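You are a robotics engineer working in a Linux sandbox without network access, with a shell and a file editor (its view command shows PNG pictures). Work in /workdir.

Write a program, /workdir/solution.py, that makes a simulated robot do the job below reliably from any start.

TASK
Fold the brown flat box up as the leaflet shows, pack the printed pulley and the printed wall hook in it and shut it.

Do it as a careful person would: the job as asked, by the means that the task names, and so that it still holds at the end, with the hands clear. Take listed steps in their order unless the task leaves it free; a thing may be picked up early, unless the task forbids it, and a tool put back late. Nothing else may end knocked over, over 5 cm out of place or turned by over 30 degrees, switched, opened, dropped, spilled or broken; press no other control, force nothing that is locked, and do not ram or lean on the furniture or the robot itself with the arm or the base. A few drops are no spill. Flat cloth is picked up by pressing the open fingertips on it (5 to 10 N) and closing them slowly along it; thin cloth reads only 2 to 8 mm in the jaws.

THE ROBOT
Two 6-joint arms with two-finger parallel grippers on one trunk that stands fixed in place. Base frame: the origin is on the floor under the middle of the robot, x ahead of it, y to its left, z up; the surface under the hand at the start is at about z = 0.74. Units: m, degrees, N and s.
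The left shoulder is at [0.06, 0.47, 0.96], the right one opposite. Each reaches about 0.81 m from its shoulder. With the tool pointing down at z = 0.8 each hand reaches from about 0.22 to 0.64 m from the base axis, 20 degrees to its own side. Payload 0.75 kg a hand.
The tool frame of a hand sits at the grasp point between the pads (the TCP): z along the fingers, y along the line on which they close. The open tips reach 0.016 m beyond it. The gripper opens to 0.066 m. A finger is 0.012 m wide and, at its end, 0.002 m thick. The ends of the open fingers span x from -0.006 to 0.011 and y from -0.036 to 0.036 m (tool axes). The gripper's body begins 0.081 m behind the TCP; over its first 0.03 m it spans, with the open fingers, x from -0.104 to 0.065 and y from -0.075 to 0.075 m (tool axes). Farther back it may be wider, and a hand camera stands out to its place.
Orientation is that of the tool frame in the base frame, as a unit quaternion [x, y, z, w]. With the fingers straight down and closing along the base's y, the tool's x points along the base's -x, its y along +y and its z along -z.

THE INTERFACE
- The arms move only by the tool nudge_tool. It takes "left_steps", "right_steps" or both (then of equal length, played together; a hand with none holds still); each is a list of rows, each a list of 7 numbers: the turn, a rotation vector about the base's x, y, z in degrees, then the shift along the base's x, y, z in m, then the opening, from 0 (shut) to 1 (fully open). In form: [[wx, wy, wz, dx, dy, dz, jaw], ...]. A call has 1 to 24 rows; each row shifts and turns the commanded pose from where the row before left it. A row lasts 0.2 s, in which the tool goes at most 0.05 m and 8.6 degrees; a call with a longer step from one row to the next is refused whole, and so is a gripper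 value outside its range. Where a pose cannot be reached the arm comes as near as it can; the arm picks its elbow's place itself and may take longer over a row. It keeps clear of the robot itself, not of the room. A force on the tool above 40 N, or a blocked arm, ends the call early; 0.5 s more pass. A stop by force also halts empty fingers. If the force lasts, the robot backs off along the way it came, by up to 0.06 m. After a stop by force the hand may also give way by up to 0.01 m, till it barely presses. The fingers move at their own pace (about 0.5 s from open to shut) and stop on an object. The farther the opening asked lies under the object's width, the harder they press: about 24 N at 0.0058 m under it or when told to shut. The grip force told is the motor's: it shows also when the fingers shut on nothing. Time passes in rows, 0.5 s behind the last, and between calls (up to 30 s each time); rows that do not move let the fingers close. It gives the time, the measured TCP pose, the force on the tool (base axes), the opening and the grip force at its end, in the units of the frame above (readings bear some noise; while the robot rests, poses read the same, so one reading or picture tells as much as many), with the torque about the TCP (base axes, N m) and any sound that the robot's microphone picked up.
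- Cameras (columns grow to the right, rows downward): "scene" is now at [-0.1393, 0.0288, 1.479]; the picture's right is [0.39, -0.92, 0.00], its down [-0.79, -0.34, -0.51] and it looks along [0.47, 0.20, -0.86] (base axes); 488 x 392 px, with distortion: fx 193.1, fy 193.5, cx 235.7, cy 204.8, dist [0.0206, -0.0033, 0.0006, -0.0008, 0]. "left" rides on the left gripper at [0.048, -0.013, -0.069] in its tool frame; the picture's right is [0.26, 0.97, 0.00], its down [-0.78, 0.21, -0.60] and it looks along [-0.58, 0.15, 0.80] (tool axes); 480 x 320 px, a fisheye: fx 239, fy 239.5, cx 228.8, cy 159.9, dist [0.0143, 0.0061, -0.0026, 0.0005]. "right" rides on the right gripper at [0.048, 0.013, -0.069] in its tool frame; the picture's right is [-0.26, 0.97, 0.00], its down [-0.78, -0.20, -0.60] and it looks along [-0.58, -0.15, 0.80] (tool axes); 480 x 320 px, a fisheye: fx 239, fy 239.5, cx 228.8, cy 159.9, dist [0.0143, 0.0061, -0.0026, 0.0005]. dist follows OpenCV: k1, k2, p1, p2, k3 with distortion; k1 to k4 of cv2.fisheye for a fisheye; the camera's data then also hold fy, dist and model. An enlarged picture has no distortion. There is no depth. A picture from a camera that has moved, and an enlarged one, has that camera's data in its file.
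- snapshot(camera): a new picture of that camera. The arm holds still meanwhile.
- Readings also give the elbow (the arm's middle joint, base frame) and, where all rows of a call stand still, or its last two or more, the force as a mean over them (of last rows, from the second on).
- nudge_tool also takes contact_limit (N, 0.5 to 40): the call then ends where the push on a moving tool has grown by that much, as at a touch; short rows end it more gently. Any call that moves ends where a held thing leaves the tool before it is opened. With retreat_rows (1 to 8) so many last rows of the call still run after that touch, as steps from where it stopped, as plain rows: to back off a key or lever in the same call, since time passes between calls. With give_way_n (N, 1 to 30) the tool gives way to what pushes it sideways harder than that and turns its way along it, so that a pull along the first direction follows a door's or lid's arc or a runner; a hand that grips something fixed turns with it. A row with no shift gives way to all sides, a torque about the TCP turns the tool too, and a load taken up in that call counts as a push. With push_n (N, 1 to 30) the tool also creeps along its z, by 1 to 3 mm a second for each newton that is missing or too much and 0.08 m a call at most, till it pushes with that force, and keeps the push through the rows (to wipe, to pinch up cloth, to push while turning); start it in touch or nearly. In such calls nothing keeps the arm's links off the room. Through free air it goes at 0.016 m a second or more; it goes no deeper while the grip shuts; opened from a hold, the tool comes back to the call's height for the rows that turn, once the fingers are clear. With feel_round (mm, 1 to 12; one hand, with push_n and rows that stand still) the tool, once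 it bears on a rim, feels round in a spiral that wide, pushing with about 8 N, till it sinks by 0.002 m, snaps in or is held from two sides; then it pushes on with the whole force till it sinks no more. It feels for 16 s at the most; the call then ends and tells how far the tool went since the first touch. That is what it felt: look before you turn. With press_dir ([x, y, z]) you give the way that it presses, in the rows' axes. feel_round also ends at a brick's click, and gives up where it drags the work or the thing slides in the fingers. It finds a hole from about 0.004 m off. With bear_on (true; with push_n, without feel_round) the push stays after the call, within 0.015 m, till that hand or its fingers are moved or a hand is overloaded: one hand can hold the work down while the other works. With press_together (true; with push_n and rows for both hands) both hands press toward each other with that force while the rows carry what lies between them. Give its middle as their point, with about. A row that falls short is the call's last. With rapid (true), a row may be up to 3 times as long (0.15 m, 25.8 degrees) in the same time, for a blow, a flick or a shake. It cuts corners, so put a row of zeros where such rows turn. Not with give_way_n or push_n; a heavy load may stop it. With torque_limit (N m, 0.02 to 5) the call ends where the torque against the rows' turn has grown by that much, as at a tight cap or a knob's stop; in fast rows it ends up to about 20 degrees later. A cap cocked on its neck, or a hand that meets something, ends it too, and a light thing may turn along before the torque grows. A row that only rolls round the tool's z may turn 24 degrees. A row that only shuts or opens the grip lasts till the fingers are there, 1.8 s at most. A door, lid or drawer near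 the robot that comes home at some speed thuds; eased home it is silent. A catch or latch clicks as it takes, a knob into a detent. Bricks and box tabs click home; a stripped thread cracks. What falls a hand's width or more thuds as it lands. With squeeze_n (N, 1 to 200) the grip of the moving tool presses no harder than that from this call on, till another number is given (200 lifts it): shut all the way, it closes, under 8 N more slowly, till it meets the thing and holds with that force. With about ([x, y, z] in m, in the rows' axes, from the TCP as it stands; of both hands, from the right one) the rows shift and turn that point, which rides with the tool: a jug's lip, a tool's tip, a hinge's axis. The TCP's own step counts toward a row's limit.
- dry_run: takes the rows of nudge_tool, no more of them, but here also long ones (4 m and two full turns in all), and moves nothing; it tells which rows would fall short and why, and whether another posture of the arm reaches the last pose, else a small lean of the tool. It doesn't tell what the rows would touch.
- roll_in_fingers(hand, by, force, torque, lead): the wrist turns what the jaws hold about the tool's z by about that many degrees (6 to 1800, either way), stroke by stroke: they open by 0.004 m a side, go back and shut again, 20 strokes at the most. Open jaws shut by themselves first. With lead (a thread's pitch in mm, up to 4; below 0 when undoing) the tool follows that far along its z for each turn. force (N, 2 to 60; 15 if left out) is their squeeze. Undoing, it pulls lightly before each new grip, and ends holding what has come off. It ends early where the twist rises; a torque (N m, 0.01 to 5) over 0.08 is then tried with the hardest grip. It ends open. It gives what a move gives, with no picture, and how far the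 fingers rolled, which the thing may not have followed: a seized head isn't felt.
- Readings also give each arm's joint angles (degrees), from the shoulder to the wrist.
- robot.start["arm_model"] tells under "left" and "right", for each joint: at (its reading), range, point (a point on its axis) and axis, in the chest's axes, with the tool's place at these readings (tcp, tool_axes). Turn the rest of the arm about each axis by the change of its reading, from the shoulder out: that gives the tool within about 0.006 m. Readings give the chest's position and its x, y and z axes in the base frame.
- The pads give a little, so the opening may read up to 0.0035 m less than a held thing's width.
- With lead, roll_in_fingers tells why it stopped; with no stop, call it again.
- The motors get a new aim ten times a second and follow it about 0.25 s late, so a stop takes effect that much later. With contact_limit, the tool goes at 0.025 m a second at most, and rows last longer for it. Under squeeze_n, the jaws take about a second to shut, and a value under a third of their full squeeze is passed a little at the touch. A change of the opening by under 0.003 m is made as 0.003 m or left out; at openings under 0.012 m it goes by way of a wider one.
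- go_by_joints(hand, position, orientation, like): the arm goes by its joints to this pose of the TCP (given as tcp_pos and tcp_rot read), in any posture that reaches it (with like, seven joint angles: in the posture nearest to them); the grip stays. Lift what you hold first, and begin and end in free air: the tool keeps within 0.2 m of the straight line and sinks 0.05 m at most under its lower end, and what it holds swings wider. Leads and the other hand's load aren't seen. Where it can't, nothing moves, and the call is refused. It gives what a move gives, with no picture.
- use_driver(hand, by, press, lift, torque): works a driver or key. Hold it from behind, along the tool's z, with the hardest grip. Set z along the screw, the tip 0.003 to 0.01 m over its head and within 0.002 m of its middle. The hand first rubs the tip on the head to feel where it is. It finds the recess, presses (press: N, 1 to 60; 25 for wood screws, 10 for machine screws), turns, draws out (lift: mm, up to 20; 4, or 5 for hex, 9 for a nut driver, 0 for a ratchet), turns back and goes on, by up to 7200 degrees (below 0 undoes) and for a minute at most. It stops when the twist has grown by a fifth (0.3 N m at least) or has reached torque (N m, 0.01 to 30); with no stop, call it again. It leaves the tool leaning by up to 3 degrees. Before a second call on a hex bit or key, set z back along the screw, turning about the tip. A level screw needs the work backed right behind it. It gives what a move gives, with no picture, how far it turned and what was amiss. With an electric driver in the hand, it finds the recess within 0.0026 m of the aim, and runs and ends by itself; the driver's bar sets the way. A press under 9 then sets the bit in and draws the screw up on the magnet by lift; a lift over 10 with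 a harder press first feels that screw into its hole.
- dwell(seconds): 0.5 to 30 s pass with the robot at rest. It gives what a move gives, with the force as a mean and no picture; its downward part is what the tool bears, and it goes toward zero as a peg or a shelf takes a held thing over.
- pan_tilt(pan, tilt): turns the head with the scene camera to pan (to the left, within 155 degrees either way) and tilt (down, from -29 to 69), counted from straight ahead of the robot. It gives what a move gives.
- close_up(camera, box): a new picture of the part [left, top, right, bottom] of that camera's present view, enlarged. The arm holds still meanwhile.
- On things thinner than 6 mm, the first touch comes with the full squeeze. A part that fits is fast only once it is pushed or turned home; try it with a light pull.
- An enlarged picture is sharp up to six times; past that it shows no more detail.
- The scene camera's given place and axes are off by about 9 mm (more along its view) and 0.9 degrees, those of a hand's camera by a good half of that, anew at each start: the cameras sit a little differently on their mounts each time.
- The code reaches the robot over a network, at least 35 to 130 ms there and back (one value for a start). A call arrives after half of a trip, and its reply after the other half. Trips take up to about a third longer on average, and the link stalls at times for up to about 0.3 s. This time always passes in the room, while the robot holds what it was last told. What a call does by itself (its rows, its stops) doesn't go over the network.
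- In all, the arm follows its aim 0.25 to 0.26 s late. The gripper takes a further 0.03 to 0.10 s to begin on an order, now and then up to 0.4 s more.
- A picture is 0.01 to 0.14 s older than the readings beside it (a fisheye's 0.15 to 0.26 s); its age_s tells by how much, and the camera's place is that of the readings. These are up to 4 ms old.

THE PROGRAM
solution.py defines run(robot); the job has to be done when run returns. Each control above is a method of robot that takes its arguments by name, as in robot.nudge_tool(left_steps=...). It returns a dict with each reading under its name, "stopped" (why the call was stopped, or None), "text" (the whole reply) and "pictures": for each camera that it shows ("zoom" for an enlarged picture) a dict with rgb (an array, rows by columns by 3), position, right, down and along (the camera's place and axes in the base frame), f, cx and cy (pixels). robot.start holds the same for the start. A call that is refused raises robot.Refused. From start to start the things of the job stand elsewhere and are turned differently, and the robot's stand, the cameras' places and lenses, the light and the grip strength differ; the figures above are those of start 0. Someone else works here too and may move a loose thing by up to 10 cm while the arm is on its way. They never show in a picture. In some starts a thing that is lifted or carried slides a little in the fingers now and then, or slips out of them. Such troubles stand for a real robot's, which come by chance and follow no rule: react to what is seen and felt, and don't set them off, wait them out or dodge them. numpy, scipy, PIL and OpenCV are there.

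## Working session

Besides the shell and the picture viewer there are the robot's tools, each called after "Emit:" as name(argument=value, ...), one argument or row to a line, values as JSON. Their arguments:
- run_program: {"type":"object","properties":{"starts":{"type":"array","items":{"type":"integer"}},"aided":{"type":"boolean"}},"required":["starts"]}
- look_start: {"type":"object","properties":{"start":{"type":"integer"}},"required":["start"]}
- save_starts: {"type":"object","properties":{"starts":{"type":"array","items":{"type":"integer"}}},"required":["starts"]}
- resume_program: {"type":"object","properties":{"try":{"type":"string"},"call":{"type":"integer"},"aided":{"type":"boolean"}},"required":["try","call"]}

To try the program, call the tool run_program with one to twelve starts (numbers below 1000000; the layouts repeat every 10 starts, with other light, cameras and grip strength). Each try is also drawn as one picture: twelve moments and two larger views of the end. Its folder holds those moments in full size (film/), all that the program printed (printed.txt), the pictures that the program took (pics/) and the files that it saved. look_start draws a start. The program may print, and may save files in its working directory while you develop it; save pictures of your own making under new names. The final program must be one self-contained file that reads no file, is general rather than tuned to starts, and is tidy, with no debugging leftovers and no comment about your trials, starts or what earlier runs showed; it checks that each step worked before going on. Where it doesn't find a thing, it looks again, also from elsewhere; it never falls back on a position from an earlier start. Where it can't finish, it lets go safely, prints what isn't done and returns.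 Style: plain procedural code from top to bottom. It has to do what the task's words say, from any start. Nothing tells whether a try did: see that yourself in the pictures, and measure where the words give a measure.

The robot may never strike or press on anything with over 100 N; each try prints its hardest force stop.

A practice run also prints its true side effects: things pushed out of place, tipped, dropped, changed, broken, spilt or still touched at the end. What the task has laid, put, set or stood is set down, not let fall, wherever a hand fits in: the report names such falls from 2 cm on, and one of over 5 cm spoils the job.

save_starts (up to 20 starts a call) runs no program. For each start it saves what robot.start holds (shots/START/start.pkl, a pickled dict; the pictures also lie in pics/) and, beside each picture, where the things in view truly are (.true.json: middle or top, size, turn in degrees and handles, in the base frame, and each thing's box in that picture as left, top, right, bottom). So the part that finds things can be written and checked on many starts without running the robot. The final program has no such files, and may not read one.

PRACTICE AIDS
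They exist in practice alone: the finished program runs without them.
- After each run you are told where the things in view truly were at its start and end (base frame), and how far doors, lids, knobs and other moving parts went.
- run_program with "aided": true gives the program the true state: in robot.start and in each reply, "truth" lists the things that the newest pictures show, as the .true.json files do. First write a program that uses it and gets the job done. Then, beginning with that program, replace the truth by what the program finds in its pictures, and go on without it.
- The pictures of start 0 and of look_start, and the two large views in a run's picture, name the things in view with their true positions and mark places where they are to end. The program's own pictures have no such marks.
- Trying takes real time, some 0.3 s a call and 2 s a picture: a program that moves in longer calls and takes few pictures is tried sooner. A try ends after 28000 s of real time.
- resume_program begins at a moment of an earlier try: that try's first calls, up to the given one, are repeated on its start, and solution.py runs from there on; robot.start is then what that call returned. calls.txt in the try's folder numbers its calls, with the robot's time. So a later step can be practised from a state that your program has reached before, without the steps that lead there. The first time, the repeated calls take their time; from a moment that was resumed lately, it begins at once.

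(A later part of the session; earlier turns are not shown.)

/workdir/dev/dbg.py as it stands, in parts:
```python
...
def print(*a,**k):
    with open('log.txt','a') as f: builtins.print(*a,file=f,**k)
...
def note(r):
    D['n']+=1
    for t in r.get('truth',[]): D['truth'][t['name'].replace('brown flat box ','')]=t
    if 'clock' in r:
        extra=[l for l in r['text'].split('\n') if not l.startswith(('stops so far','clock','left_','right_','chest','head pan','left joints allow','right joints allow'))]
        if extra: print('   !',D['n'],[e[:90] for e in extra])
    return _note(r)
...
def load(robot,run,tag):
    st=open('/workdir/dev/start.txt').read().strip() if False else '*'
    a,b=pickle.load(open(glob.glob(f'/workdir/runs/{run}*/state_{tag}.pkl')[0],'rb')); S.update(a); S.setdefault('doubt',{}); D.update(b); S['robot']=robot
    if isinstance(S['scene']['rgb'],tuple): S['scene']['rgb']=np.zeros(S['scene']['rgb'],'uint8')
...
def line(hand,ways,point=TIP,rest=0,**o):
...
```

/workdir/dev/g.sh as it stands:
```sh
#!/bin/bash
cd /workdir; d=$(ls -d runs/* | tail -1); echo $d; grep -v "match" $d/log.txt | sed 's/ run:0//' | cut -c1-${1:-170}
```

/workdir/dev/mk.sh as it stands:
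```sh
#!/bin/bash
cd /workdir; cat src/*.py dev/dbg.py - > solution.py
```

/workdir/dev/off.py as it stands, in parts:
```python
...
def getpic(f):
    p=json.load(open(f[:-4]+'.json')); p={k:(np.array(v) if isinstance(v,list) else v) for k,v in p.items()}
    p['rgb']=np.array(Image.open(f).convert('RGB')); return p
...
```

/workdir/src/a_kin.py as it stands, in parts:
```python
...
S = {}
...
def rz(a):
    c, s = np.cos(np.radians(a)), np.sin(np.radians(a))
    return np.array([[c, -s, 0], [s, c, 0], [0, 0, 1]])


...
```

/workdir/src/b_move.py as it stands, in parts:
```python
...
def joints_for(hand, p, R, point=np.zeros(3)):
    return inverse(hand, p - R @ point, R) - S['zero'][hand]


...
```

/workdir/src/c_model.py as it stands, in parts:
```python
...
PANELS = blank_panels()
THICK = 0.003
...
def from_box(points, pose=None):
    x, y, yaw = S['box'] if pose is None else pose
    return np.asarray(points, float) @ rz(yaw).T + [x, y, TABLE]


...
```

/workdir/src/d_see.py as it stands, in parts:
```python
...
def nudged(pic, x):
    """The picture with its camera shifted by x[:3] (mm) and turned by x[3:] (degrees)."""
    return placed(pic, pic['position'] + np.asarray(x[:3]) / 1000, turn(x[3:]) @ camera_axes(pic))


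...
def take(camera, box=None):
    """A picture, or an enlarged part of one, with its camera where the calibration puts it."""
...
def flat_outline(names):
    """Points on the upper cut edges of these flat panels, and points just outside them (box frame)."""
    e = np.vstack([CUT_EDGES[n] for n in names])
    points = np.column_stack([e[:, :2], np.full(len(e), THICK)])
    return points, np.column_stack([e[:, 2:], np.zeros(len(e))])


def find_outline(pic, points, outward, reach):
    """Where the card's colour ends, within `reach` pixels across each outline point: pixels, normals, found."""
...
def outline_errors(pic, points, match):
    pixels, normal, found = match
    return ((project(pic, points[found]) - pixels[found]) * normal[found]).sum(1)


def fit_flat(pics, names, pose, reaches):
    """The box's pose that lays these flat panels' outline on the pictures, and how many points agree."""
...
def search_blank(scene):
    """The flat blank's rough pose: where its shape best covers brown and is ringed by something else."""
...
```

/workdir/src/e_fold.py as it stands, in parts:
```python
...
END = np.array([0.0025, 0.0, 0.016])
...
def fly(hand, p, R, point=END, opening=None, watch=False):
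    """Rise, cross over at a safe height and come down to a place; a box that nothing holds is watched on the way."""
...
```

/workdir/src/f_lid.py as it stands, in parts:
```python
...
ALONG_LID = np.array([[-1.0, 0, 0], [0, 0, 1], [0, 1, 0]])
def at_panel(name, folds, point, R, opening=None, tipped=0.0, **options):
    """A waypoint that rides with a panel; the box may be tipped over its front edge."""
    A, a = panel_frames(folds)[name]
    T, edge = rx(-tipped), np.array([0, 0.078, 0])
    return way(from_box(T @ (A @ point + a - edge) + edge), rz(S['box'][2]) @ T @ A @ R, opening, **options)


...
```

```bash
cd /workdir; for s in 4 5; do echo "### $s"; sed -n '/fold the back wall up/,$p' runs/060_start$s/log.txt | cut -c1-190 | head -48; done
```

```text
### 4
== 314 fold the back wall up t=556 box [3 -3 1] 0/0 sN=90 sF=89 fN=90 fF=90 bN=82 bF=84 F=89 T=91 I=88
315   match 1 [-3.3 2.8 -0.3] {} 0.92
315 located [0.425 0.078 -1.159] None box [5 -2 1] 0/0 sN=90 sF=89 fN=90 fF=90 bN=82 bF=84 F=89 T=91 I=88 t=556
317   match 1 [-2.6 2.5 -0.6] {} 0.92
319   match 1 [-2.6 2.5 -0.6] {} 0.92
320 take_front_wall:4 l [-1 74 20] e [-1 1 -0] F [4 -3 4] g40/0 box [5 -2 1] 0/0
321 take_front_wall:5 l [-1 75 18] e [-1 2 -2] F [-2 1 5] g8/29 box [5 -0 1] 0/0
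322 take_front_wall:7 l [-1 75 18] e [-1 2 -2] F [-1 1 14] g8/28 box [5 -0 1] 0/0
323 carry_box:7 l [-0 77 18] e [-0 4 -2] F [-6 9 11] g8/28 box [5 2 2] 0/0
324   match 1 [-2.5 2.5 0.0] {} 0.91
324 located [0.401 0.024 5.262] None box [4 -2 2] -0/0 sN=90 sF=89 fN=90 fF=90 bN=82 bF=84 F=90 T=92 I=89 t=568
327 raise_back:9 r [-0 -115 33] e [-0 0 -2] F [12 7 -10] g66/0 box [4 -2 2] -0/0 bN=85 bF=87
328 rise:2 r [0 -115 108] e [0 0 -2] F [-1 -0 -8] g66/0 box [4 -2 2] -0/0
330 raise_back:11 l [-1 80 19] e [-1 1 -2] F [11 -13 -7] g8/28 box [5 2 21] -0/15
333 raise_back:14 r [1 -219 111] e [1 -1 -3] F [12 -1 -10] g66/0 box [6 3 22] -0/15
336 raise_back:17 r [2 -21 170] e [2 -2 -1] F [-17 -19 -4] g66/0 box [6 -1 3] 1/1 B=90 L=10
339 raise_back:19 r [0 -233 207] e [0 2 -0] F [-2 3 -8] g66/0 box [6 -1 2] 1/0 B=43 L=0
340 rise:2 r [1 -234 210] e [1 1 -0] F [-1 1 -8] g66/0 box [6 -1 1] 1/0
343   match 2 [-2.3 4.9 -0.7] {'back': 42} 0.85
== 343 fold the near wing in t=616 box [6 -1 1] 1/0 sN=90 sF=89 fN=90 fF=90 bN=87 bF=87 F=90 T=92 I=89 B=43
344   match 1 [-2.8 2.9 -0.5] {'back': 42} 0.92
344 located [0.404 0.026 5.462] None box [2 -3 1] 1/0 sN=90 sF=89 fN=90 fF=90 bN=87 bF=87 F=90 T=92 I=89 B=43 t=616
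345 carry_box:7 l [-2 74 17] e [-2 1 -3] F [10 -5 14] g8/28 box [7 -0 1] 1/0
346   match 1 [-2.0 2.5 -0.4] {'back': 42} 0.93
346 located [0.394 0.050 -24.400] None box [3 -1 1] 0/0 sN=90 sF=89 fN=90 fF=90 bN=87 bF=87 F=90 T=92 I=89 B=42 t=620
   ! 349 ['right hand out of reach, approached as far as the arm can: row 6 (row 6: the arm would mee']
349 fold_wing:12 r [-100 -188 102] e [-3 -4 2] F [1 -10 5] g36/0 box [2 -1 1] 0/0
Trying to fold the near wing in: the near wing is not between the fingers.
350 back_off:6 r [-127 -227 141] e [-1 -2 5] F [-4 13 -7] g56/0 box [2 -1 1] 0/0
351 rise:2 r [-129 -228 215] e [-3 -3 5] F [2 1 -8] g56/0 box [2 -1 1] 0/0
353 back_off:6 l [-2 74 70] e [-0 1 -3] F [-1 -0 -7] g28/0 box [2 -1 1] 0/0
354 rise:2 l [-2 75 207] e [-0 2 -3] F [1 1 -8] g28/0 box [2 -1 1] 0/0
356   match 1 [-3.5 2.0 -0.4] {'back': 42} 0.94
356 located [0.393 0.050 -24.400] None box [4 -0 1] 0/0 sN=90 sF=89 fN=90 fF=90 bN=87 bF=87 F=89 T=91 I=89 B=42 t=641
358   match 1 [-3.5 2.0 -0.4] {} 0.94
360   match 1 [-3.5 2.0 -0.4] {} 0.93
361 take_front_wall:4 l [-2 73 19] e [-2 -0 -1] F [4 -1 5] g40/0 box [4 -0 1] 0/0
362 take_front_wall:5 l [-4 74 16] e [-4 0 -4] F [-13 4 3] g8/28 box [4 -0 2] 0/0 I=90
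363 take_front_wall:7 l [-4 74 16] e [-4 0 -4] F [-9 3 12] g8/28 box [4 -0 1] 0/0
   ! 366 ['right hand out of reach, approached as far as the arm can: row 6 (row 6: the arm would mee']
366 fold_wing:12 r [-101 -190 103] e [-4 -6 3] F [2 -11 4] g36/0 box [4 -0 1] 0/0
Trying to fold the near wing in: the near wing is not between the fingers.
367 back_off:6 r [-129 -229 143] e [-2 -3 6] F [-5 12 -7] g56/0 box [4 -0 1] 0/0
368 rise:2 r [-129 -231 215] e [-2 -4 5] F [1 1 -10] g56/0 box [4 -0 1] 0/0
370 back_off:6 l [-1 72 69] e [-1 -1 -2] F [-1 1 -8] g28/0 box [4 -0 1] 0/0 T=90
371 rise:2 l [-1 72 208] e [-0 -1 -2] F [-1 -1 -9] g28/0 box [4 -0 1] 0/0
373   match 1 [-3.0 1.5 -0.6] {'back': 42} 0.95
373 located [0.393 0.050 -24.600] None box [3 -0 1] 1/0 sN=90 sF=89 fN=90 fF=90 bN=86 bF=87 F=89 T=90 I=89 B=42 t=671
### 5
== 523 fold the back wall up t=833 box [1 -3 1] -0/0 sN=90 sF=89 fN=90 fF=90 bN=85 bF=86 F=89 T=91 I=88
524   match 1 [0.6 1.9 -0.1] {} 0.95
524 located [0.425 0.081 0.120] None box [1 -2 1] -0/0 sN=90 sF=89 fN=90 fF=90 bN=85 bF=86 F=89 T=91 I=88 t=833
526   match 1 [-0.2 2.0 0.1] {} 0.91
528   match 1 [-0.2 2.0 0.1] {} 0.92
529 take_front_wall:4 l [-0 74 20] e [-0 0 0] F [3 -2 5] g40/0 box [1 -2 1] -0/0
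530 take_front_wall:5 l [-1 74 18] e [-1 1 -2] F [-6 5 3] g8/26 box [1 -2 2] -0/0
531 take_front_wall:7 l [-1 74 18] e [-1 1 -2] F [-1 2 12] g8/26 box [1 -2 1] -0/0
532 carry_box:7 l [0 77 18] e [0 3 -2] F [-6 9 9] g8/26 box [3 1 1] 0/0
533   match 1 [0.5 3.0 0.0] {} 0.92
533 located [0.401 0.023 5.415] None box [2 -2 1] -0/0 sN=90 sF=89 fN=90 fF=90 bN=85 bF=86 F=90 T=92 I=89 t=844
536 raise_back:9 r [2 -114 33] e [2 1 -2] F [12 8 -10] g66/0 box [2 -2 1] -0/0 bN=88 bF=88
537 rise:2 r [1 -115 107] e [1 -0 -3] F [-4 -1 -8] g66/0 box [2 -2 1] -0/0
539 raise_back:11 l [0 79 19] e [0 1 -2] F [12 -13 -7] g8/26 box [3 1 21] 1/14
542 raise_back:14 r [1 -219 111] e [1 -0 -3] F [14 0 -10] g66/0 box [3 1 22] 1/14
545 raise_back:17 r [2 -21 169] e [2 -2 -2] F [-18 -20 -4] g66/1 box [3 0 3] 1/1 F=90 B=90 L=10
548 raise_back:19 r [1 -235 207] e [1 -0 -1] F [-2 1 -9] g66/0 box [3 0 1] 1/0 B=43 L=0
549 rise:2 r [1 -235 208] e [1 -0 -2] F [-2 0 -10] g66/0 box [3 0 1] 1/0
552   match 2 [1.1 5.3 -0.6] {'back': 42} 0.84
== 552 fold the near wing in t=892 box [3 0 1] 1/0 sN=90 sF=89 fN=90 fF=90 bN=88 bF=88 F=90 T=92 I=89 B=43
553   match 1 [1.1 3.3 0.0] {'back': 42} 0.90
553 located [0.405 0.027 6.015] None box [-1 -3 1] -0/0 sN=90 sF=89 fN=90 fF=90 bN=88 bF=88 F=90 T=92 I=89 B=43 t=892
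554 carry_box:7 l [-1 75 18] e [-1 2 -2] F [-4 0 10] g8/26 box [4 -0 1] 2/0
555   match 1 [0.0 2.0 -0.8] {'back': 42} 0.93
555 located [0.394 0.050 -23.800] None box [1 -2 1] 1/0 sN=90 sF=89 fN=90 fF=90 bN=88 bF=88 F=90 T=92 I=89 B=42 t=896
   ! 558 ['right hand out of reach, approached as far as the arm can: row 6 (row 6: the arm would mee']
558 fold_wing:12 r [-100 -191 102] e [-3 -6 3] F [2 -10 4] g36/0 box [1 -2 1] 1/0
Trying to fold the near wing in: the near wing is not between the fingers.
559 back_off:6 r [-130 -232 141] e [-4 -5 6] F [-4 11 -8] g56/0 box [1 -2 1] 1/0
560 rise:2 r [-131 -234 215] e [-5 -6 5] F [1 -1 -10] g56/0 box [1 -2 1] 1/0
562 back_off:6 l [-1 74 73] e [-1 1 -1] F [-3 1 -8] g28/0 box [-0 -2 1] -0/0
563 rise:2 l [0 76 207] e [1 2 -3] F [-1 1 -7] g28/0 box [-0 -2 1] -0/0
565   match 1 [1.0 2.5 0.2] {'back': 42} 0.94
565 located [0.394 0.051 -23.800] None box [0 -3 1] -0/0 sN=90 sF=89 fN=90 fF=90 bN=88 bF=88 F=89 T=90 I=89 B=42 t=917
567   match 1 [1.0 2.5 0.2] {} 0.94
569   match 1 [1.0 2.5 0.2] {} 0.94
570 take_front_wall:4 l [0 73 20] e [0 -1 0] F [5 -1 5] g40/0 box [0 -3 1] -0/0
571 take_front_wall:5 l [-1 73 18] e [-1 -1 -2] F [5 -2 6] g8/26 box [0 -3 1] -0/0 I=90
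572 take_front_wall:7 l [-1 73 17] e [-1 -1 -3] F [3 -1 13] g8/26 box [0 -3 1] -0/0
   ! 575 ['right hand out of reach, approached as far as the arm can: row 6 (row 6: the arm would mee']
575 fold_wing:12 r [-100 -193 102] e [-3 -8 3] F [2 -11 5] g36/0 box [0 -3 1] 1/0
Trying to fold the near wing in: the near wing is not between the fingers.
576 back_off:6 r [-131 -236 142] e [-5 -6 7] F [-5 12 -8] g56/0 box [0 -3 1] 1/0
577 rise:2 r [-132 -236 216] e [-6 -7 6] F [1 -1 -9] g56/0 box [0 -3 1] 1/0
579 back_off:6 l [1 73 72] e [-1 0 -2] F [-3 1 -8] g28/0 box [0 -3 1] 1/0 T=89
580 rise:2 l [2 73 210] e [0 0 -0] F [-3 1 -8] g28/0 box [0 -3 1] 1/0
582   match 1 [0.0 1.5 -1.0] {'back': 42} 0.95
582 located [0.393 0.050 -24.000] None box [1 -1 1] 1/0 sN=90 sF=89 fN=90 fF=90 bN=88 bF=88 F=89 T=89 I=90 B=41 t=947
```

```bash
cd /workdir; sed -n '/fold the near wing/,/pack the pulley/p' runs/060_start3/log.txt | cut -c1-190; sed -n '/shut the lid/,$p' runs/060_start3/log.txt | cut -c1-190 | head -30
```

```text
== 312 fold the near wing in t=573 box [-3 -1 1] 1/0 sN=89 sF=89 fN=90 fF=90 bN=85 bF=88 F=90 T=90 I=91 B=40 L=9
313   match 1 [5.5 6.3 -0.1] {'back': 46} 0.83
313 located [0.404 0.029 5.855] None box [-6 -6 1] 0/0 sN=89 sF=89 fN=90 fF=90 bN=85 bF=88 F=90 T=90 I=91 B=40 L=9 t=573
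314 carry_box:7 l [-2 75 17] e [-2 1 -3] F [13 -6 15] g9/22 box [-1 -3 1] 1/0
315   match 1 [5.5 4.0 -0.2] {'back': 46} 0.87
315 located [0.394 0.052 -24.200] None box [-3 -6 1] 0/0 sN=89 sF=89 fN=90 fF=90 bN=85 bF=88 F=90 T=90 I=91 B=39 L=9 t=577
318 fold_wing:12 r [-98 -178 105] e [-1 -1 -1] F [1 -14 8] g2/21 box [-3 -6 1] 0/0 L=6
319 fold_wing:14 r [-88 -164 119] e [-4 -0 -0] F [-2 0 -9] g16/1 box [-3 -6 3] 1/1 wN=44
320 fold_wing:15 r [-85 -164 117] e [-2 0 -2] F [2 -18 0] g2/20 box [-5 -7 1] -1/0 L=13 wN=68
321 fold_wing:17 r [-68 -177 107] e [-7 -7 -7] F [-2 2 4] g4/22 box [-5 -4 2] -1/0 B=49 L=-11 wN=137 P=-10
323 fold_wing:19 r [-81 -155 154] e [-1 -3 -4] F [-1 -21 -3] g30/0 box [-5 -3 1] -1/0 L=-3 wN=83 P=-1
324 rise:2 r [-82 -153 207] e [-1 -1 -3] F [1 -1 -7] g30/0 box [-5 -3 1] -1/0 B=38
327   match 2 [-2.5 -7.0 -2.4] {'near wing': 86} 0.36
== 327 fold the far wing in t=615 box [-5 -3 1] -1/0 sN=89 sF=89 fN=90 fF=90 bN=85 bF=88 F=90 T=90 I=91 B=38 L=-3 wN=83
328   match 1 [5.5 2.5 0.2] {'back': 37} 0.95
328 located [0.394 0.054 -24.800] None box [-4 -5 1] -0/0 sN=89 sF=89 fN=90 fF=90 bN=85 bF=88 F=90 T=90 I=91 B=38 L=-3 wN=83 t=615
331 fold_wing:12 r [96 -194 88] e [-1 -1 -1] F [-6 -8 6] g2/22 box [-4 -5 1] -0/0
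332 fold_wing:14 r [86 -182 104] e [2 -0 0] F [9 12 -6] g16/1 box [-5 -6 2] -1/0 L=-1 wF=40
333 fold_wing:15 r [83 -184 103] e [-1 -2 -1] F [-6 -13 0] g7/4 box [-5 -6 1] -1/0 L=1 wF=55
334 fold_wing:17 r [63 -192 94] e [3 -6 -4] F [2 1 7] g9/6 box [-5 -6 1] -1/0 L=-6 wF=127 P=-4
336 fold_wing:19 r [79 -177 141] e [-2 -1 -4] F [-1 -1 -8] g30/0 box [-5 -6 1] -0/0 L=-2 wF=76 P=-2
337 rise:2 r [80 -177 208] e [-1 -1 -2] F [-1 0 -8] g30/0 box [-5 -6 1] -0/0
340   match 2 [3.5 3.5 0.2] {'far wing': 76} 0.89
== 340 fold the flap in t=657 box [-5 -6 1] -0/0 sN=89 sF=89 fN=90 fF=90 bN=85 bF=88 F=90 T=90 I=91 B=37 wN=83 wF=76
341   match 1 [5.5 2.5 -0.2] {'back': 37} 0.88
341 located [0.392 0.053 -25.200] None box [-4 -5 1] 0/0 sN=89 sF=89 fN=90 fF=90 bN=85 bF=88 F=90 T=90 I=91 B=37 wN=83 wF=76 t=657
342 carry_box:7 l [-1 76 17] e [-1 3 -3] F [-3 8 10] g9/21 box [-5 1 1] -1/0
343   match 1 [7.0 4.0 0.4] {'back': 37} 0.89
343 located [0.392 -0.016 9.400] None box [-8 -3 1] -0/0 sN=89 sF=89 fN=90 fF=90 bN=85 bF=88 F=90 T=90 I=91 B=37 wN=83 wF=76 t=661
346 fold_flap:10 r [-0 -246 127] e [-0 -1 -1] F [-14 1 3] g2/21 box [-8 -3 1] -0/0
347 fold_flap:12 r [-1 -217 130] e [-1 -3 -0] F [-13 -14 3] g2/21 box [-8 -3 1] -0/0 L=3 P=96
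349 fold_flap:14 r [-8 -227 175] e [-1 -1 -1] F [-0 -1 -9] g40/0 box [-8 -3 1] -0/0 L=0 P=56
350 rise:2 r [-8 -226 210] e [-1 -0 0] F [-1 -1 -8] g40/0 box [-8 -3 1] -0/0
353   match 2 [7.0 2.0 1.2] {'flap': 58} 0.89
== 353 pack the pulley t=687 box [-8 -3 1] -0/0 sN=89 sF=89 fN=90 fF=90 bN=84 bF=88 F=90 T=90 I=91 B=36 wN=83 wF=76 P=56
== 396 shut the lid t=749 box [-5 -4 1] -0/0 sN=89 sF=89 fN=90 fF=90 bN=84 bF=88 F=89 T=88 I=91 B=36 wN=83 wF=76 P=56
397   match 1 [6.5 2.5 0.2] {'back': 37} 0.90
397 located [0.383 0.001 -18.800] None box [-5 -4 1] -0/0 sN=89 sF=89 fN=90 fF=90 bN=84 bF=88 F=89 T=88 I=91 B=36 wN=83 wF=76 P=56 t=749
399   match 1 [6.5 2.5 0.2] {} 0.90
401   match 1 [6.5 2.5 0.2] {} 0.90
402 take_front_wall:4 l [-1 72 21] e [-1 -1 1] F [3 -3 4] g40/0 box [-5 -4 1] -0/0
403 take_front_wall:5 l [-2 73 18] e [-2 -0 -2] F [6 -4 6] g9/21 box [-5 -4 1] -0/0 I=92
404 take_front_wall:7 l [-2 73 18] e [-2 -0 -2] F [-1 -0 12] g9/21 box [-5 -4 1] -0/0
405 carry_box:7 l [-2 71 18] e [-2 -2 -2] F [7 -13 15] g9/21 box [-8 -5 1] -2/0
406   match 1 [5.5 3.5 0.6] {'back': 36} 0.94
406 located [0.417 0.027 3.600] None box [-6 -3 1] -1/0 sN=89 sF=89 fN=90 fF=90 bN=84 bF=88 F=90 T=88 I=92 B=36 wN=83 wF=76 P=56 t=760
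407 leave_front_wall:2 l [1 77 67] e [1 1 -3] F [-1 0 -8] g40/0 box [-6 1 1] -1/0 T=87
408 rise:2 l [-1 79 207] e [-2 3 -3] F [1 0 -7] g40/0 box [-6 1 1] -1/0
411   match 1 [5.5 2.5 0.6] {} 0.93
413   match 1 [5.5 2.5 0.6] {} 0.92
414 lower_lid:10 l [0 76 50] e [0 1 -1] F [-6 2 20] g66/0 box [-6 1 1] -1/0
   ! 417 ['stopped in row 24 (right hand): the force on the tool passed its limit at 40 N (the readin']
Trying to shut the lid: a move was stopped: stopped in row 24 (right hand): the force on the tool passed its limit at 40 N (the readings are from after the stop); the commanded pose is now t
418 back_off:6 r [18 -154 142] e [2 2 5] F [14 6 -7] g66/0 box [0 11 1] 1/0 T=90 I=90 B=46
419 rise:2 r [18 -154 216] e [2 1 6] F [-1 -0 -8] g66/0 box [-1 11 1] 1/0
421 back_off:6 l [8 119 93] e [5 -5 10] F [10 -6 -9] g66/0 box [-1 11 1] 1/0 B=38
422 rise:2 l [6 121 221] e [3 -3 11] F [-1 -1 -8] g66/0 box [-1 11 1] 1/0
424   match 1 [6.5 4.5 0.6] {'back': 38} 0.92
424 located [0.422 0.042 5.600] None box [-7 -4 1] -1/0 sN=89 sF=89 fN=90 fF=90 bN=85 bF=88 F=89 T=90 I=90 B=38 wN=82 wF=76 P=56 t=801
426   match 1 [6.5 4.5 0.6] {} 0.92
428   match 1 [6.5 4.5 0.6] {} 0.92
429 take_front_wall:4 l [-1 73 21] e [-1 -1 1] F [1 -3 4] g40/0 box [-7 -4 1] -1/0
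430 take_front_wall:5 l [-2 74 18] e [-2 1 -2] F [-4 6 3] g9/21 box [-6 -2 1] -1/0
431 take_front_wall:7 l [-2 74 18] e [-2 1 -2] F [-11 12 13] g9/21 box [-6 -2 1] -1/0
432 carry_box:7 l [0 76 18] e [0 3 -2] F [8 -5 14] g9/21 box [-3 0 1] 0/0
```

```bash
cd /workdir; ls runs/060_start4; grep -n "^349\|^ *349" runs/060_start4/calls.txt | cut -c1-600; grep -rh "out of reach" runs/0[3-6]*/log.txt | sed 's/^ *! [0-9]* //' | sed 's/row [0-9]*/row N/g' | sort | uniq -c | sort -rn | head; grep -rh "would mee" runs/060_start4/*.txt | head -3 | cut -c1-500
```

```text
calls.txt
film
film.png
log.txt
pics
printed.txt
solution.py
state_102.pkl
state_103.pkl
state_106.pkl
state_110.pkl
state_116.pkl
state_117.pkl
state_119.pkl
state_122.pkl
state_126.pkl
state_132.pkl
state_133.pkl
state_135.pkl
state_138.pkl
state_140.pkl
state_141.pkl
state_143.pkl
state_144.pkl
state_146.pkl
state_149.pkl
state_151.pkl
state_152.pkl
state_154.pkl
state_155.pkl
state_157.pkl
state_160.pkl
state_162.pkl
state_164.pkl
state_165.pkl
state_166.pkl
state_168.pkl
state_169.pkl
state_170.pkl
state_171.pkl
state_175.pkl
state_176.pkl
state_179.pkl
state_181.pkl
state_183.pkl
state_184.pkl
state_185.pkl
state_187.pkl
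state_188.pkl
state_190.pkl
state_191.pkl
state_192.pkl
state_194.pkl
state_195.pkl
state_196.pkl
state_197.pkl
state_198.pkl
state_199.pkl
state_202.pkl
state_206.pkl
state_212.pkl
state_213.pkl
state_215.pkl
state_218.pkl
state_222.pkl
state_228.pkl
state_229.pkl
state_231.pkl
state_234.pkl
state_236.pkl
state_238.pkl
state_239.pkl
state_240.pkl
state_242.pkl
state_243.pkl
state_245.pkl
state_246.pkl
state_247.pkl
state_249.pkl
state_250.pkl
state_251.pkl
state_252.pkl
state_253.pkl
state_254.pkl
state_257.pkl
state_259.pkl
state_260.pkl
state_262.pkl
state_263.pkl
state_265.pkl
state_268.pkl
state_270.pkl
state_272.pkl
state_273.pkl
state_275.pkl
state_277.pkl
state_278.pkl
state_279.pkl
state_280.pkl
state_284.pkl
state_285.pkl
state_288.pkl
state_290.pkl
state_291.pkl
state_293.pkl
state_294.pkl
state_295.pkl
state_296.pkl
state_297.pkl
state_298.pkl
state_299.pkl
state_300.pkl
state_301.pkl
state_302.pkl
state_304.pkl
state_306.pkl
state_307.pkl
state_308.pkl
state_309.pkl
state_310.pkl
state_314.pkl
state_315.pkl
state_318.pkl
state_320.pkl
state_321.pkl
state_322.pkl
state_323.pkl
state_324.pkl
state_326.pkl
state_327.pkl
state_328.pkl
state_330.pkl
state_332.pkl
state_333.pkl
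state_336.pkl
state_339.pkl
state_340.pkl
state_343.pkl
state_344.pkl
state_345.pkl
state_346.pkl
state_348.pkl
state_349.pkl
state_350.pkl
state_351.pkl
state_353.pkl
state_354.pkl
state_356.pkl
state_359.pkl
state_361.pkl
state_362.pkl
state_363.pkl
state_365.pkl
state_366.pkl
state_367.pkl
state_368.pkl
state_370.pkl
state_371.pkl
state_373.pkl
state_376.pkl
state_378.pkl
state_379.pkl
state_380.pkl
state_382.pkl
state_383.pkl
state_384.pkl
state_385.pkl
state_387.pkl
state_388.pkl
state_390.pkl
state_393.pkl
state_395.pkl
state_396.pkl
state_397.pkl
state_399.pkl
state_40.pkl
state_400.pkl
state_401.pkl
state_402.pkl
state_404.pkl
state_405.pkl
state_41.pkl
state_44.pkl
state_48.pkl
state_54.pkl
state_55.pkl
state_57.pkl
state_60.pkl
state_64.pkl
state_70.pkl
state_71.pkl
state_73.pkl
state_76.pkl
state_78.pkl
state_79.pkl
state_81.pkl
state_82.pkl
state_84.pkl
state_87.pkl
state_89.pkl
state_91.pkl
state_92.pkl
state_93.pkl
state_95.pkl
state_96.pkl
state_97.pkl
state_98.pkl
349:349 627.0 s nudge_tool
     13 ['right hand out of reach, approached as far as the arm can: row N (row N: the arm would mee']
      4 ["left hand out of reach, approached as far as the arm can: row N (row N: the arm can't take"]
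   ! 349 ['right hand out of reach, approached as far as the arm can: row 6 (row 6: the arm would mee']
   ! 366 ['right hand out of reach, approached as far as the arm can: row 6 (row 6: the arm would mee']
   ! 383 ['right hand out of reach, approached as far as the arm can: row 6 (row 6: the arm would mee']
```

```bash
cd /workdir; sed -i 's/\[e\[:90\] for e in extra\]/[e[:230] for e in extra]/' dev/dbg.py; dev/mk.sh <<'E'
def run(robot):
    load(robot,'060_start4',346)
    print(S['folds'],S['box'])
    s=-1;name='near wing'
    def grip(angle, slant=60, out=0.0, opening=None):
        R = rz(s * slant) @ ALONG_LID @ rz(90 - 90 * s)
        return at_panel(name, {**S['folds'], name: angle}, [s * 0.097, -0.222, THICK / 2] - out * R[:, 2], R, opening)
    for a,sl in ((0,25),(0,35),(0,45),(30,25),(70,25),(70,60),(100,60),(147,60)):
        w=grip(a,sl); print(a,sl,joints_for('right',w['p'],w['R'],END), w['p'])
    first = grip(0, 25, 0.05)
    fly('right', first['p'], first['R'], END, 0.036)
    line('right', [grip(0, 25), grip(0, 25, opening=0)], END, rest=2)
    print(S['reading']['text'])
    take('scene')
E
```

```text
(no output)
```

Emit:
resume_program(
  try="060_start4",
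  call=346,
  aided=true,
)

```text
start 4: the program ran to its end; ended at 627 s after 4 calls; force stops 0; side effects: print box front is still touched; print box inner is still touched; picture: runs/061_start4/film.png
truly, at the start (base frame, m): brown flat box middle [0.482, 0.033, 0.741], turned 169.0 degrees; printed pulley middle [0.671, 0.122, 0.749], turned 100.0 degrees; brown flat box inside top [0.482, 0.031, 0.743], turned 169.0 degrees; printed wall hook middle [0.617, -0.157, 0.749], turned -114.0 degrees; brown flat box right lid wing middle [0.351, -0.145, 0.741], turned to 0.0 degrees (shut 90.0, open 0.0); planet gear middle [0.385, 0.695, 0.752], turned 101.0 degrees; brown flat box right back ear middle [0.359, -0.046, 0.741], turned to 0.0 degrees (shut 90.0, open 0.0); planet gear middle [0.41, 0.772, 0.752], turned 112.0 degrees; brown flat box lid middle [0.445, -0.16, 0.741], turned to 0.0 degrees (shut 90.0, open 0.0); brown flat box back wall middle [0.463, -0.066, 0.741], turned to -0.0 degrees (shut 90.0, open 0.0); brown flat box lid flap middle [0.428, -0.249, 0.741], turned to 0.0 degrees (shut 90.0, open 0.0); sun gear middle [0.385, 0.535, 0.769], turned -83.0 degrees; brown flat box right side middle [0.378, 0.053, 0.741], turned to -0.0 degrees (shut 90.0, open 0.0); brown flat box left lid wing middle [0.538, -0.181, 0.741], turned to 0.0 degrees (shut 90.0, open 0.0); ring gear middle [0.56, 0.715, 0.748], turned -90.0 degrees; brown flat box left back ear middle [0.567, -0.085, 0.741], turned to 0.0 degrees (shut 90.0, open 0.0)
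truly, at the end (base frame, m): brown flat box middle [0.396, 0.048, 0.741], turned 156.0 degrees; printed pulley middle [0.671, 0.122, 0.749], turned 100.0 degrees; brown flat box inside top [0.395, 0.046, 0.743], turned 156.0 degrees; printed wall hook middle [0.617, -0.157, 0.749], turned -114.0 degrees; brown flat box front wall middle [0.427, 0.118, 0.766], turned to 89.7 degrees (shut 90.0, open 0.0); brown flat box inner wall middle [0.424, 0.112, 0.766], turned to 88.8 degrees (shut 90.0, open 0.0); brown flat box wall top middle [0.426, 0.115, 0.789], turned to 91.8 degrees (shut 90.0, open 0.0); brown flat box right lid wing middle [0.241, -0.066, 0.824], turned to 0.6 degrees (shut 90.0, open 0.0); brown flat box right front ear middle [0.378, 0.136, 0.765], turned to 89.6 degrees (shut 90.0, open 0.0); brown flat box right side middle [0.321, 0.081, 0.766], turned to 90.2 degrees (shut 90.0, open 0.0); brown flat box left side middle [0.47, 0.014, 0.766], turned to 89.4 degrees (shut 90.0, open 0.0); brown flat box lid middle [0.329, -0.103, 0.822], turned to 0.2 degrees (shut 90.0, open 0.0); brown flat box lid flap middle [0.301, -0.164, 0.883], turned to 0.4 degrees (shut 90.0, open 0.0); brown flat box left back ear middle [0.415, -0.043, 0.766], turned to 87.2 degrees (shut 90.0, open 0.0); brown flat box right back ear middle [0.316, 0.001, 0.765], turned to 86.6 degrees (shut 90.0, open 0.0); brown flat box back wall middle [0.357, -0.039, 0.758], turned to 42.2 degrees (shut 90.0, open 0.0)
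truly, parts that move: brown flat box right lid wing turns from 90 (shut) to 0 (open) degrees: 0 at the start, 0 to 0.7 on the way, 0.6 at the end; brown flat box right back ear turns from 90 (shut) to 0 (open) degrees: 0 at the start, -1.5 to 143.6 on the way, 86.6 at the end; brown flat box lid turns from 90 (shut) to 0 (open) degrees: 0 at the start, -0.3 to 11.6 on the way, 0.2 at the end; brown flat box back wall turns from 90 (shut) to 0 (open) degrees: -0 at the start, -1.1 to 90.5 on the way, 42.2 at the end; brown flat box lid flap turns from 90 (shut) to 0 (open) degrees: 0 at the start, 0 to 0.5 on the way, 0.4 at the end; brown flat box right side turns from 90 (shut) to 0 (open) degrees: -0 at the start, -0 to 135.1 on the way, 90.2 at the end; brown flat box left lid wing turns from 90 (shut) to 0 (open) degrees: 0 at the start, 0 to 0.4 on the way, 0.3 at the end; brown flat box left back ear turns from 90 (shut) to 0 (open) degrees: 0 at the start, -1.5 to 147 on the way, 87.2 at the end
```

```bash
cd /workdir; dev/g.sh 500
```

```text
runs/061_start4
{'near side': 90, 'far side': 90, 'near back ear': 90, 'far back ear': 90, 'near front ear': 90, 'far front ear': 90, 'front': 90, 'top': 90, 'inner': 90, 'back': np.float64(42.5)} [  0.394    0.0495 -24.4   ]
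0 25 [  85.9485   17.6001  131.5666 -102.4278   38.3339   24.2928] [ 0.2297 -0.0778  0.8397]
0 35 [ 90.4716  22.6954 126.0429 -91.6738  49.6239  18.967 ] [ 0.2297 -0.0778  0.8397]
0 45 [ 93.4854  28.5633 119.3828 -84.1612  60.5592  15.6383] [ 0.2297 -0.0778  0.8397]
30 25 [ 81.2783  14.5664 123.5308 -70.0257  31.2939  15.4163] [ 0.235  -0.0728  0.847 ]
70 25 [ 70.6048  12.9092 116.4606 -23.824   28.3996  -0.5542] [ 0.247  -0.0717  0.8535]
70 60 [ 73.3292  32.8218  81.938  -19.064   77.9959  -4.6356] [ 0.247  -0.0717  0.8535]
100 60 [60.6889 33.2175 79.791   4.5713 79.3404 -6.5114] [ 0.2566 -0.0754  0.8542]
147 60 [ 42.6784  35.4244  90.571   41.4363  77.5774 -11.6379] [ 0.2663 -0.0863  0.8477]
   ! 349 ["right hand out of reach, approached as far as the arm can: row 6 (row 6: the arm would meet the robot's body; short by 0.006 m and 0.0 degrees)"]
349 r [-100 -189 102] e [-3 -5 2] F [1 -11 5] g36/0 box [2 -1 1] 0/0
clock: 626.9
left_tcp_pos: [0.4244, 0.1148, 0.7758]
left_tcp_rot: [0.209, 0.978, -0.022, -0.01]
left_force: [5.0, -5.5, 12.9]
left_wrist_torque: [0.29, 0.23, 0.01]
left_finger_gap: 0.0084
left_grasp_force: 27.6
left_joint angles: [43.2, 44.4, 0.0, 77.3, 3.3, 58.1, 17.3]
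left_elbow: [0.244, 0.2971, 1.133]
right_tcp_pos: [0.2046, -0.0777, 0.8516]
right_tcp_rot: [0.872, -0.207, 0.287, -0.338]
right_force: [-3.5, -10.3, 4.8]
right_wrist_torque: [0.08, -0.29, -0.23]
right_finger_gap: 0.036
right_grasp_force: 0.0
right_joint angles: [86.8, 16.8, 0.0, 132.1, -101.1, 38.7, 23.4]
right_elbow: [0.068, -0.3259, 1.23]
right hand out of reach, approached as far as the arm can: row 6 (row 6: the arm would meet the robot's body; short by 0.006 m and 0.0 degrees)
right joints allow a turn about the tool's z of: [0.0, -30.0]
chest position: [-0.0003, -0.0, 0.96]
chest axes: [[1.0, 0.0, 0.0002], [0.0, 1.0, 0.0001], [-0.0002, -0.0001, 1.0]]
head pan, tilt: [-0.1, 52.0]
```

```bash
cd /workdir; cat /tmp/t1.py; cat dev/off.py; ls runs/060_start9/pics; cat runs/060_start9/log.txt
```

```text
exec(open('/workdir/dev/off.py').read())
d='/workdir/runs/049_start2/pics/'
ims=[]
for a,b in (('003_scene','004_zoom'),('006_scene','007_zoom'),('009_scene','010_zoom')):
    sc=getpic(d+a+'.png'); z=getpic(d+b+'.png')
    score,pose=search_blank(sc); print(score,pose)
    p,ag=fit_flat([z],PANELS,pose,(14,8,4)); print(p,ag)
    im=bright(z['rgb'])
    pts,_=flat_outline(PANELS)
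    for u,v in project(z,from_box(pts,pose)): cv2.circle(im,(int(u),int(v)),1,(255,0,0),-1)
    for u,v in project(z,from_box(pts,p)): cv2.circle(im,(int(u),int(v)),1,(0,255,0),-1)
    ims+=[bright(sc['rgb']),im]
sheet(ims,2)
import sys,json,glob
exec(''.join(open(f).read() for f in sorted(glob.glob('/workdir/src/*.py')))+open('/workdir/dev/dbg.py').read())
from PIL import Image
print=builtins.print
def getpic(f):
    p=json.load(open(f[:-4]+'.json')); p={k:(np.array(v) if isinstance(v,list) else v) for k,v in p.items()}
    p['rgb']=np.array(Image.open(f).convert('RGB')); return p
def bright(a):
    a=a/255.; return np.ascontiguousarray((np.clip(a/np.percentile(a,99.5),0,1)**0.7*255).astype('uint8'))
def sheet(ims,c=4,f='/tmp/all.png'):
    h=max(i.shape[0] for i in ims); w=max(i.shape[1] for i in ims); W=np.zeros((h*((len(ims)+c-1)//c),w*min(c,len(ims)),3),'uint8')
    for k,i in enumerate(ims): W[k//c*h:k//c*h+i.shape[0],k%c*w:k%c*w+i.shape[1]]=i
    Image.fromarray(W).save(f)
000_left.json
000_left.png
000_right.json
000_right.png
000_scene.json
000_scene.png
003_scene.json
003_scene.png
004_zoom.json
004_zoom.png
006_scene.json
006_scene.png
007_zoom.json
007_zoom.png
009_scene.json
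009_scene.png
010_zoom.json
010_zoom.png
Stopping: the flat box was not found.
Not done: fold the near side up, fold the far side up, fold the back ears in, fold the front ears in, fold the front wall up, lock the front wall, fold the back wall up, fold the near wing in, fold the far wing in, fold the flap in, pack the pulley, pack the wall hook, shut the lid.
== end 12 t=14 box [-13 -0 1] -0/0
```

```bash
cd /workdir; sed -i 's/049_start2/060_start9/' /tmp/t1.py; python3 /tmp/t1.py
```

```text
0.46582556 (np.float64(0.4500000000000005), np.float64(-0.04999999999999927), 16)
[ 0.4354 -0.0475 15.4208] 78
0.46222585 (np.float64(0.4500000000000005), np.float64(-0.04999999999999927), 16)
[ 0.4355 -0.0466 15.5624] 70
0.46217602 (np.float64(0.4450000000000005), np.float64(-0.04999999999999927), 16)
[ 0.4338 -0.0501 15.37  ] 85
```

View /tmp/all.png

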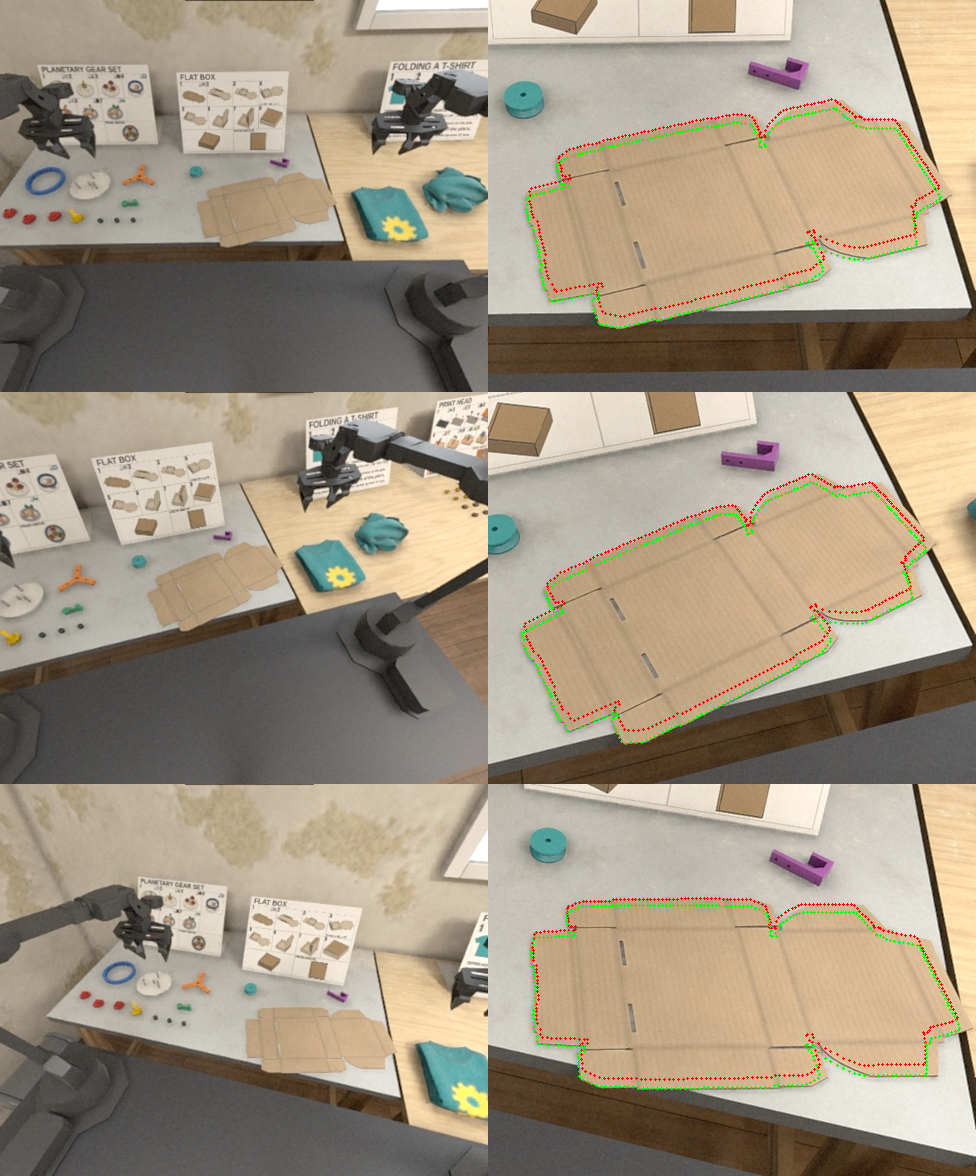

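```bash
cd /workdir; ls shots | tr '\n' ' '; python3 - <<'E'
import json,glob
for f in sorted(glob.glob('shots/*/pics/*scene.true.json')):
    t=json.load(open(f)); t=t if isinstance(t,list) else t.get('things',t)
    for x in t:
        if x['name'] in('brown flat box','brown flat box lid'): print(f.split('/')[1],x['name'],x.get('size'),end=' | ')
    print()
E
cat > /tmp/t2.py <<'E'
exec(open('/workdir/dev/off.py').read())
d='/workdir/runs/060_start9/pics/'
for a,b in (('003_scene','004_zoom'),('006_scene','007_zoom'),('009_scene','010_zoom')):
    sc=getpic(d+a+'.png'); z=getpic(d+b+'.png')
    score,pose=search_blank(sc)
    p,ag=fit_flat([z],PANELS,pose,(14,8,4))
    pts,out=flat_outline(PANELS); pts=from_box(pts,p); out=out@rz(p[2]).T
    x=np.zeros(6)
    for reach in (14,8,4,2):
        match=find_outline(nudged(z,x),pts,out,reach)
        x = least_squares(lambda x: np.r_[outline_errors(nudged(z, x), pts, match), x / [15, 15, 15, 4, 4, 4] * reach / 6], x, loss='cauchy', f_scale=max(reach / 5, 0.5)).x
    e=outline_errors(nudged(z,x),pts,match)
    print(x,len(pts),len(e),(abs(e)<0.8).sum(),x[:3]@z['along'])
E
python3 /tmp/t2.py
```

```text
0 1 2 3 4 5 6 7 8 9 0 brown flat box [0.163, 0.153, 0.003] | 0 brown flat box lid None | 
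1 brown flat box [0.163, 0.153, 0.003] | 1 brown flat box lid None | 
2 brown flat box [0.163, 0.153, 0.003] | 2 brown flat box lid None | 
3 brown flat box [0.163, 0.153, 0.003] | 3 brown flat box lid None | 
4 brown flat box [0.163, 0.153, 0.003] | 4 brown flat box lid None | 
5 brown flat box [0.163, 0.153, 0.003] | 
6 brown flat box [0.163, 0.153, 0.003] | 6 brown flat box lid None | 
7 brown flat box [0.163, 0.153, 0.003] | 7 brown flat box lid None | 
8 brown flat box [0.163, 0.153, 0.003] | 
9 brown flat box [0.163, 0.153, 0.003] | 
[ 27.2452   0.8673 -11.721    0.0649   1.2522   0.0544] 296 161 160 25.99489591732141
[26.7358 -2.0417 -9.8559  0.2503  1.2725  0.1717] 296 166 166 23.164177199323145
[ 27.9539   1.9472 -11.2854  -0.0862   1.3268   0.0497] 296 149 149 27.436953955777856
```

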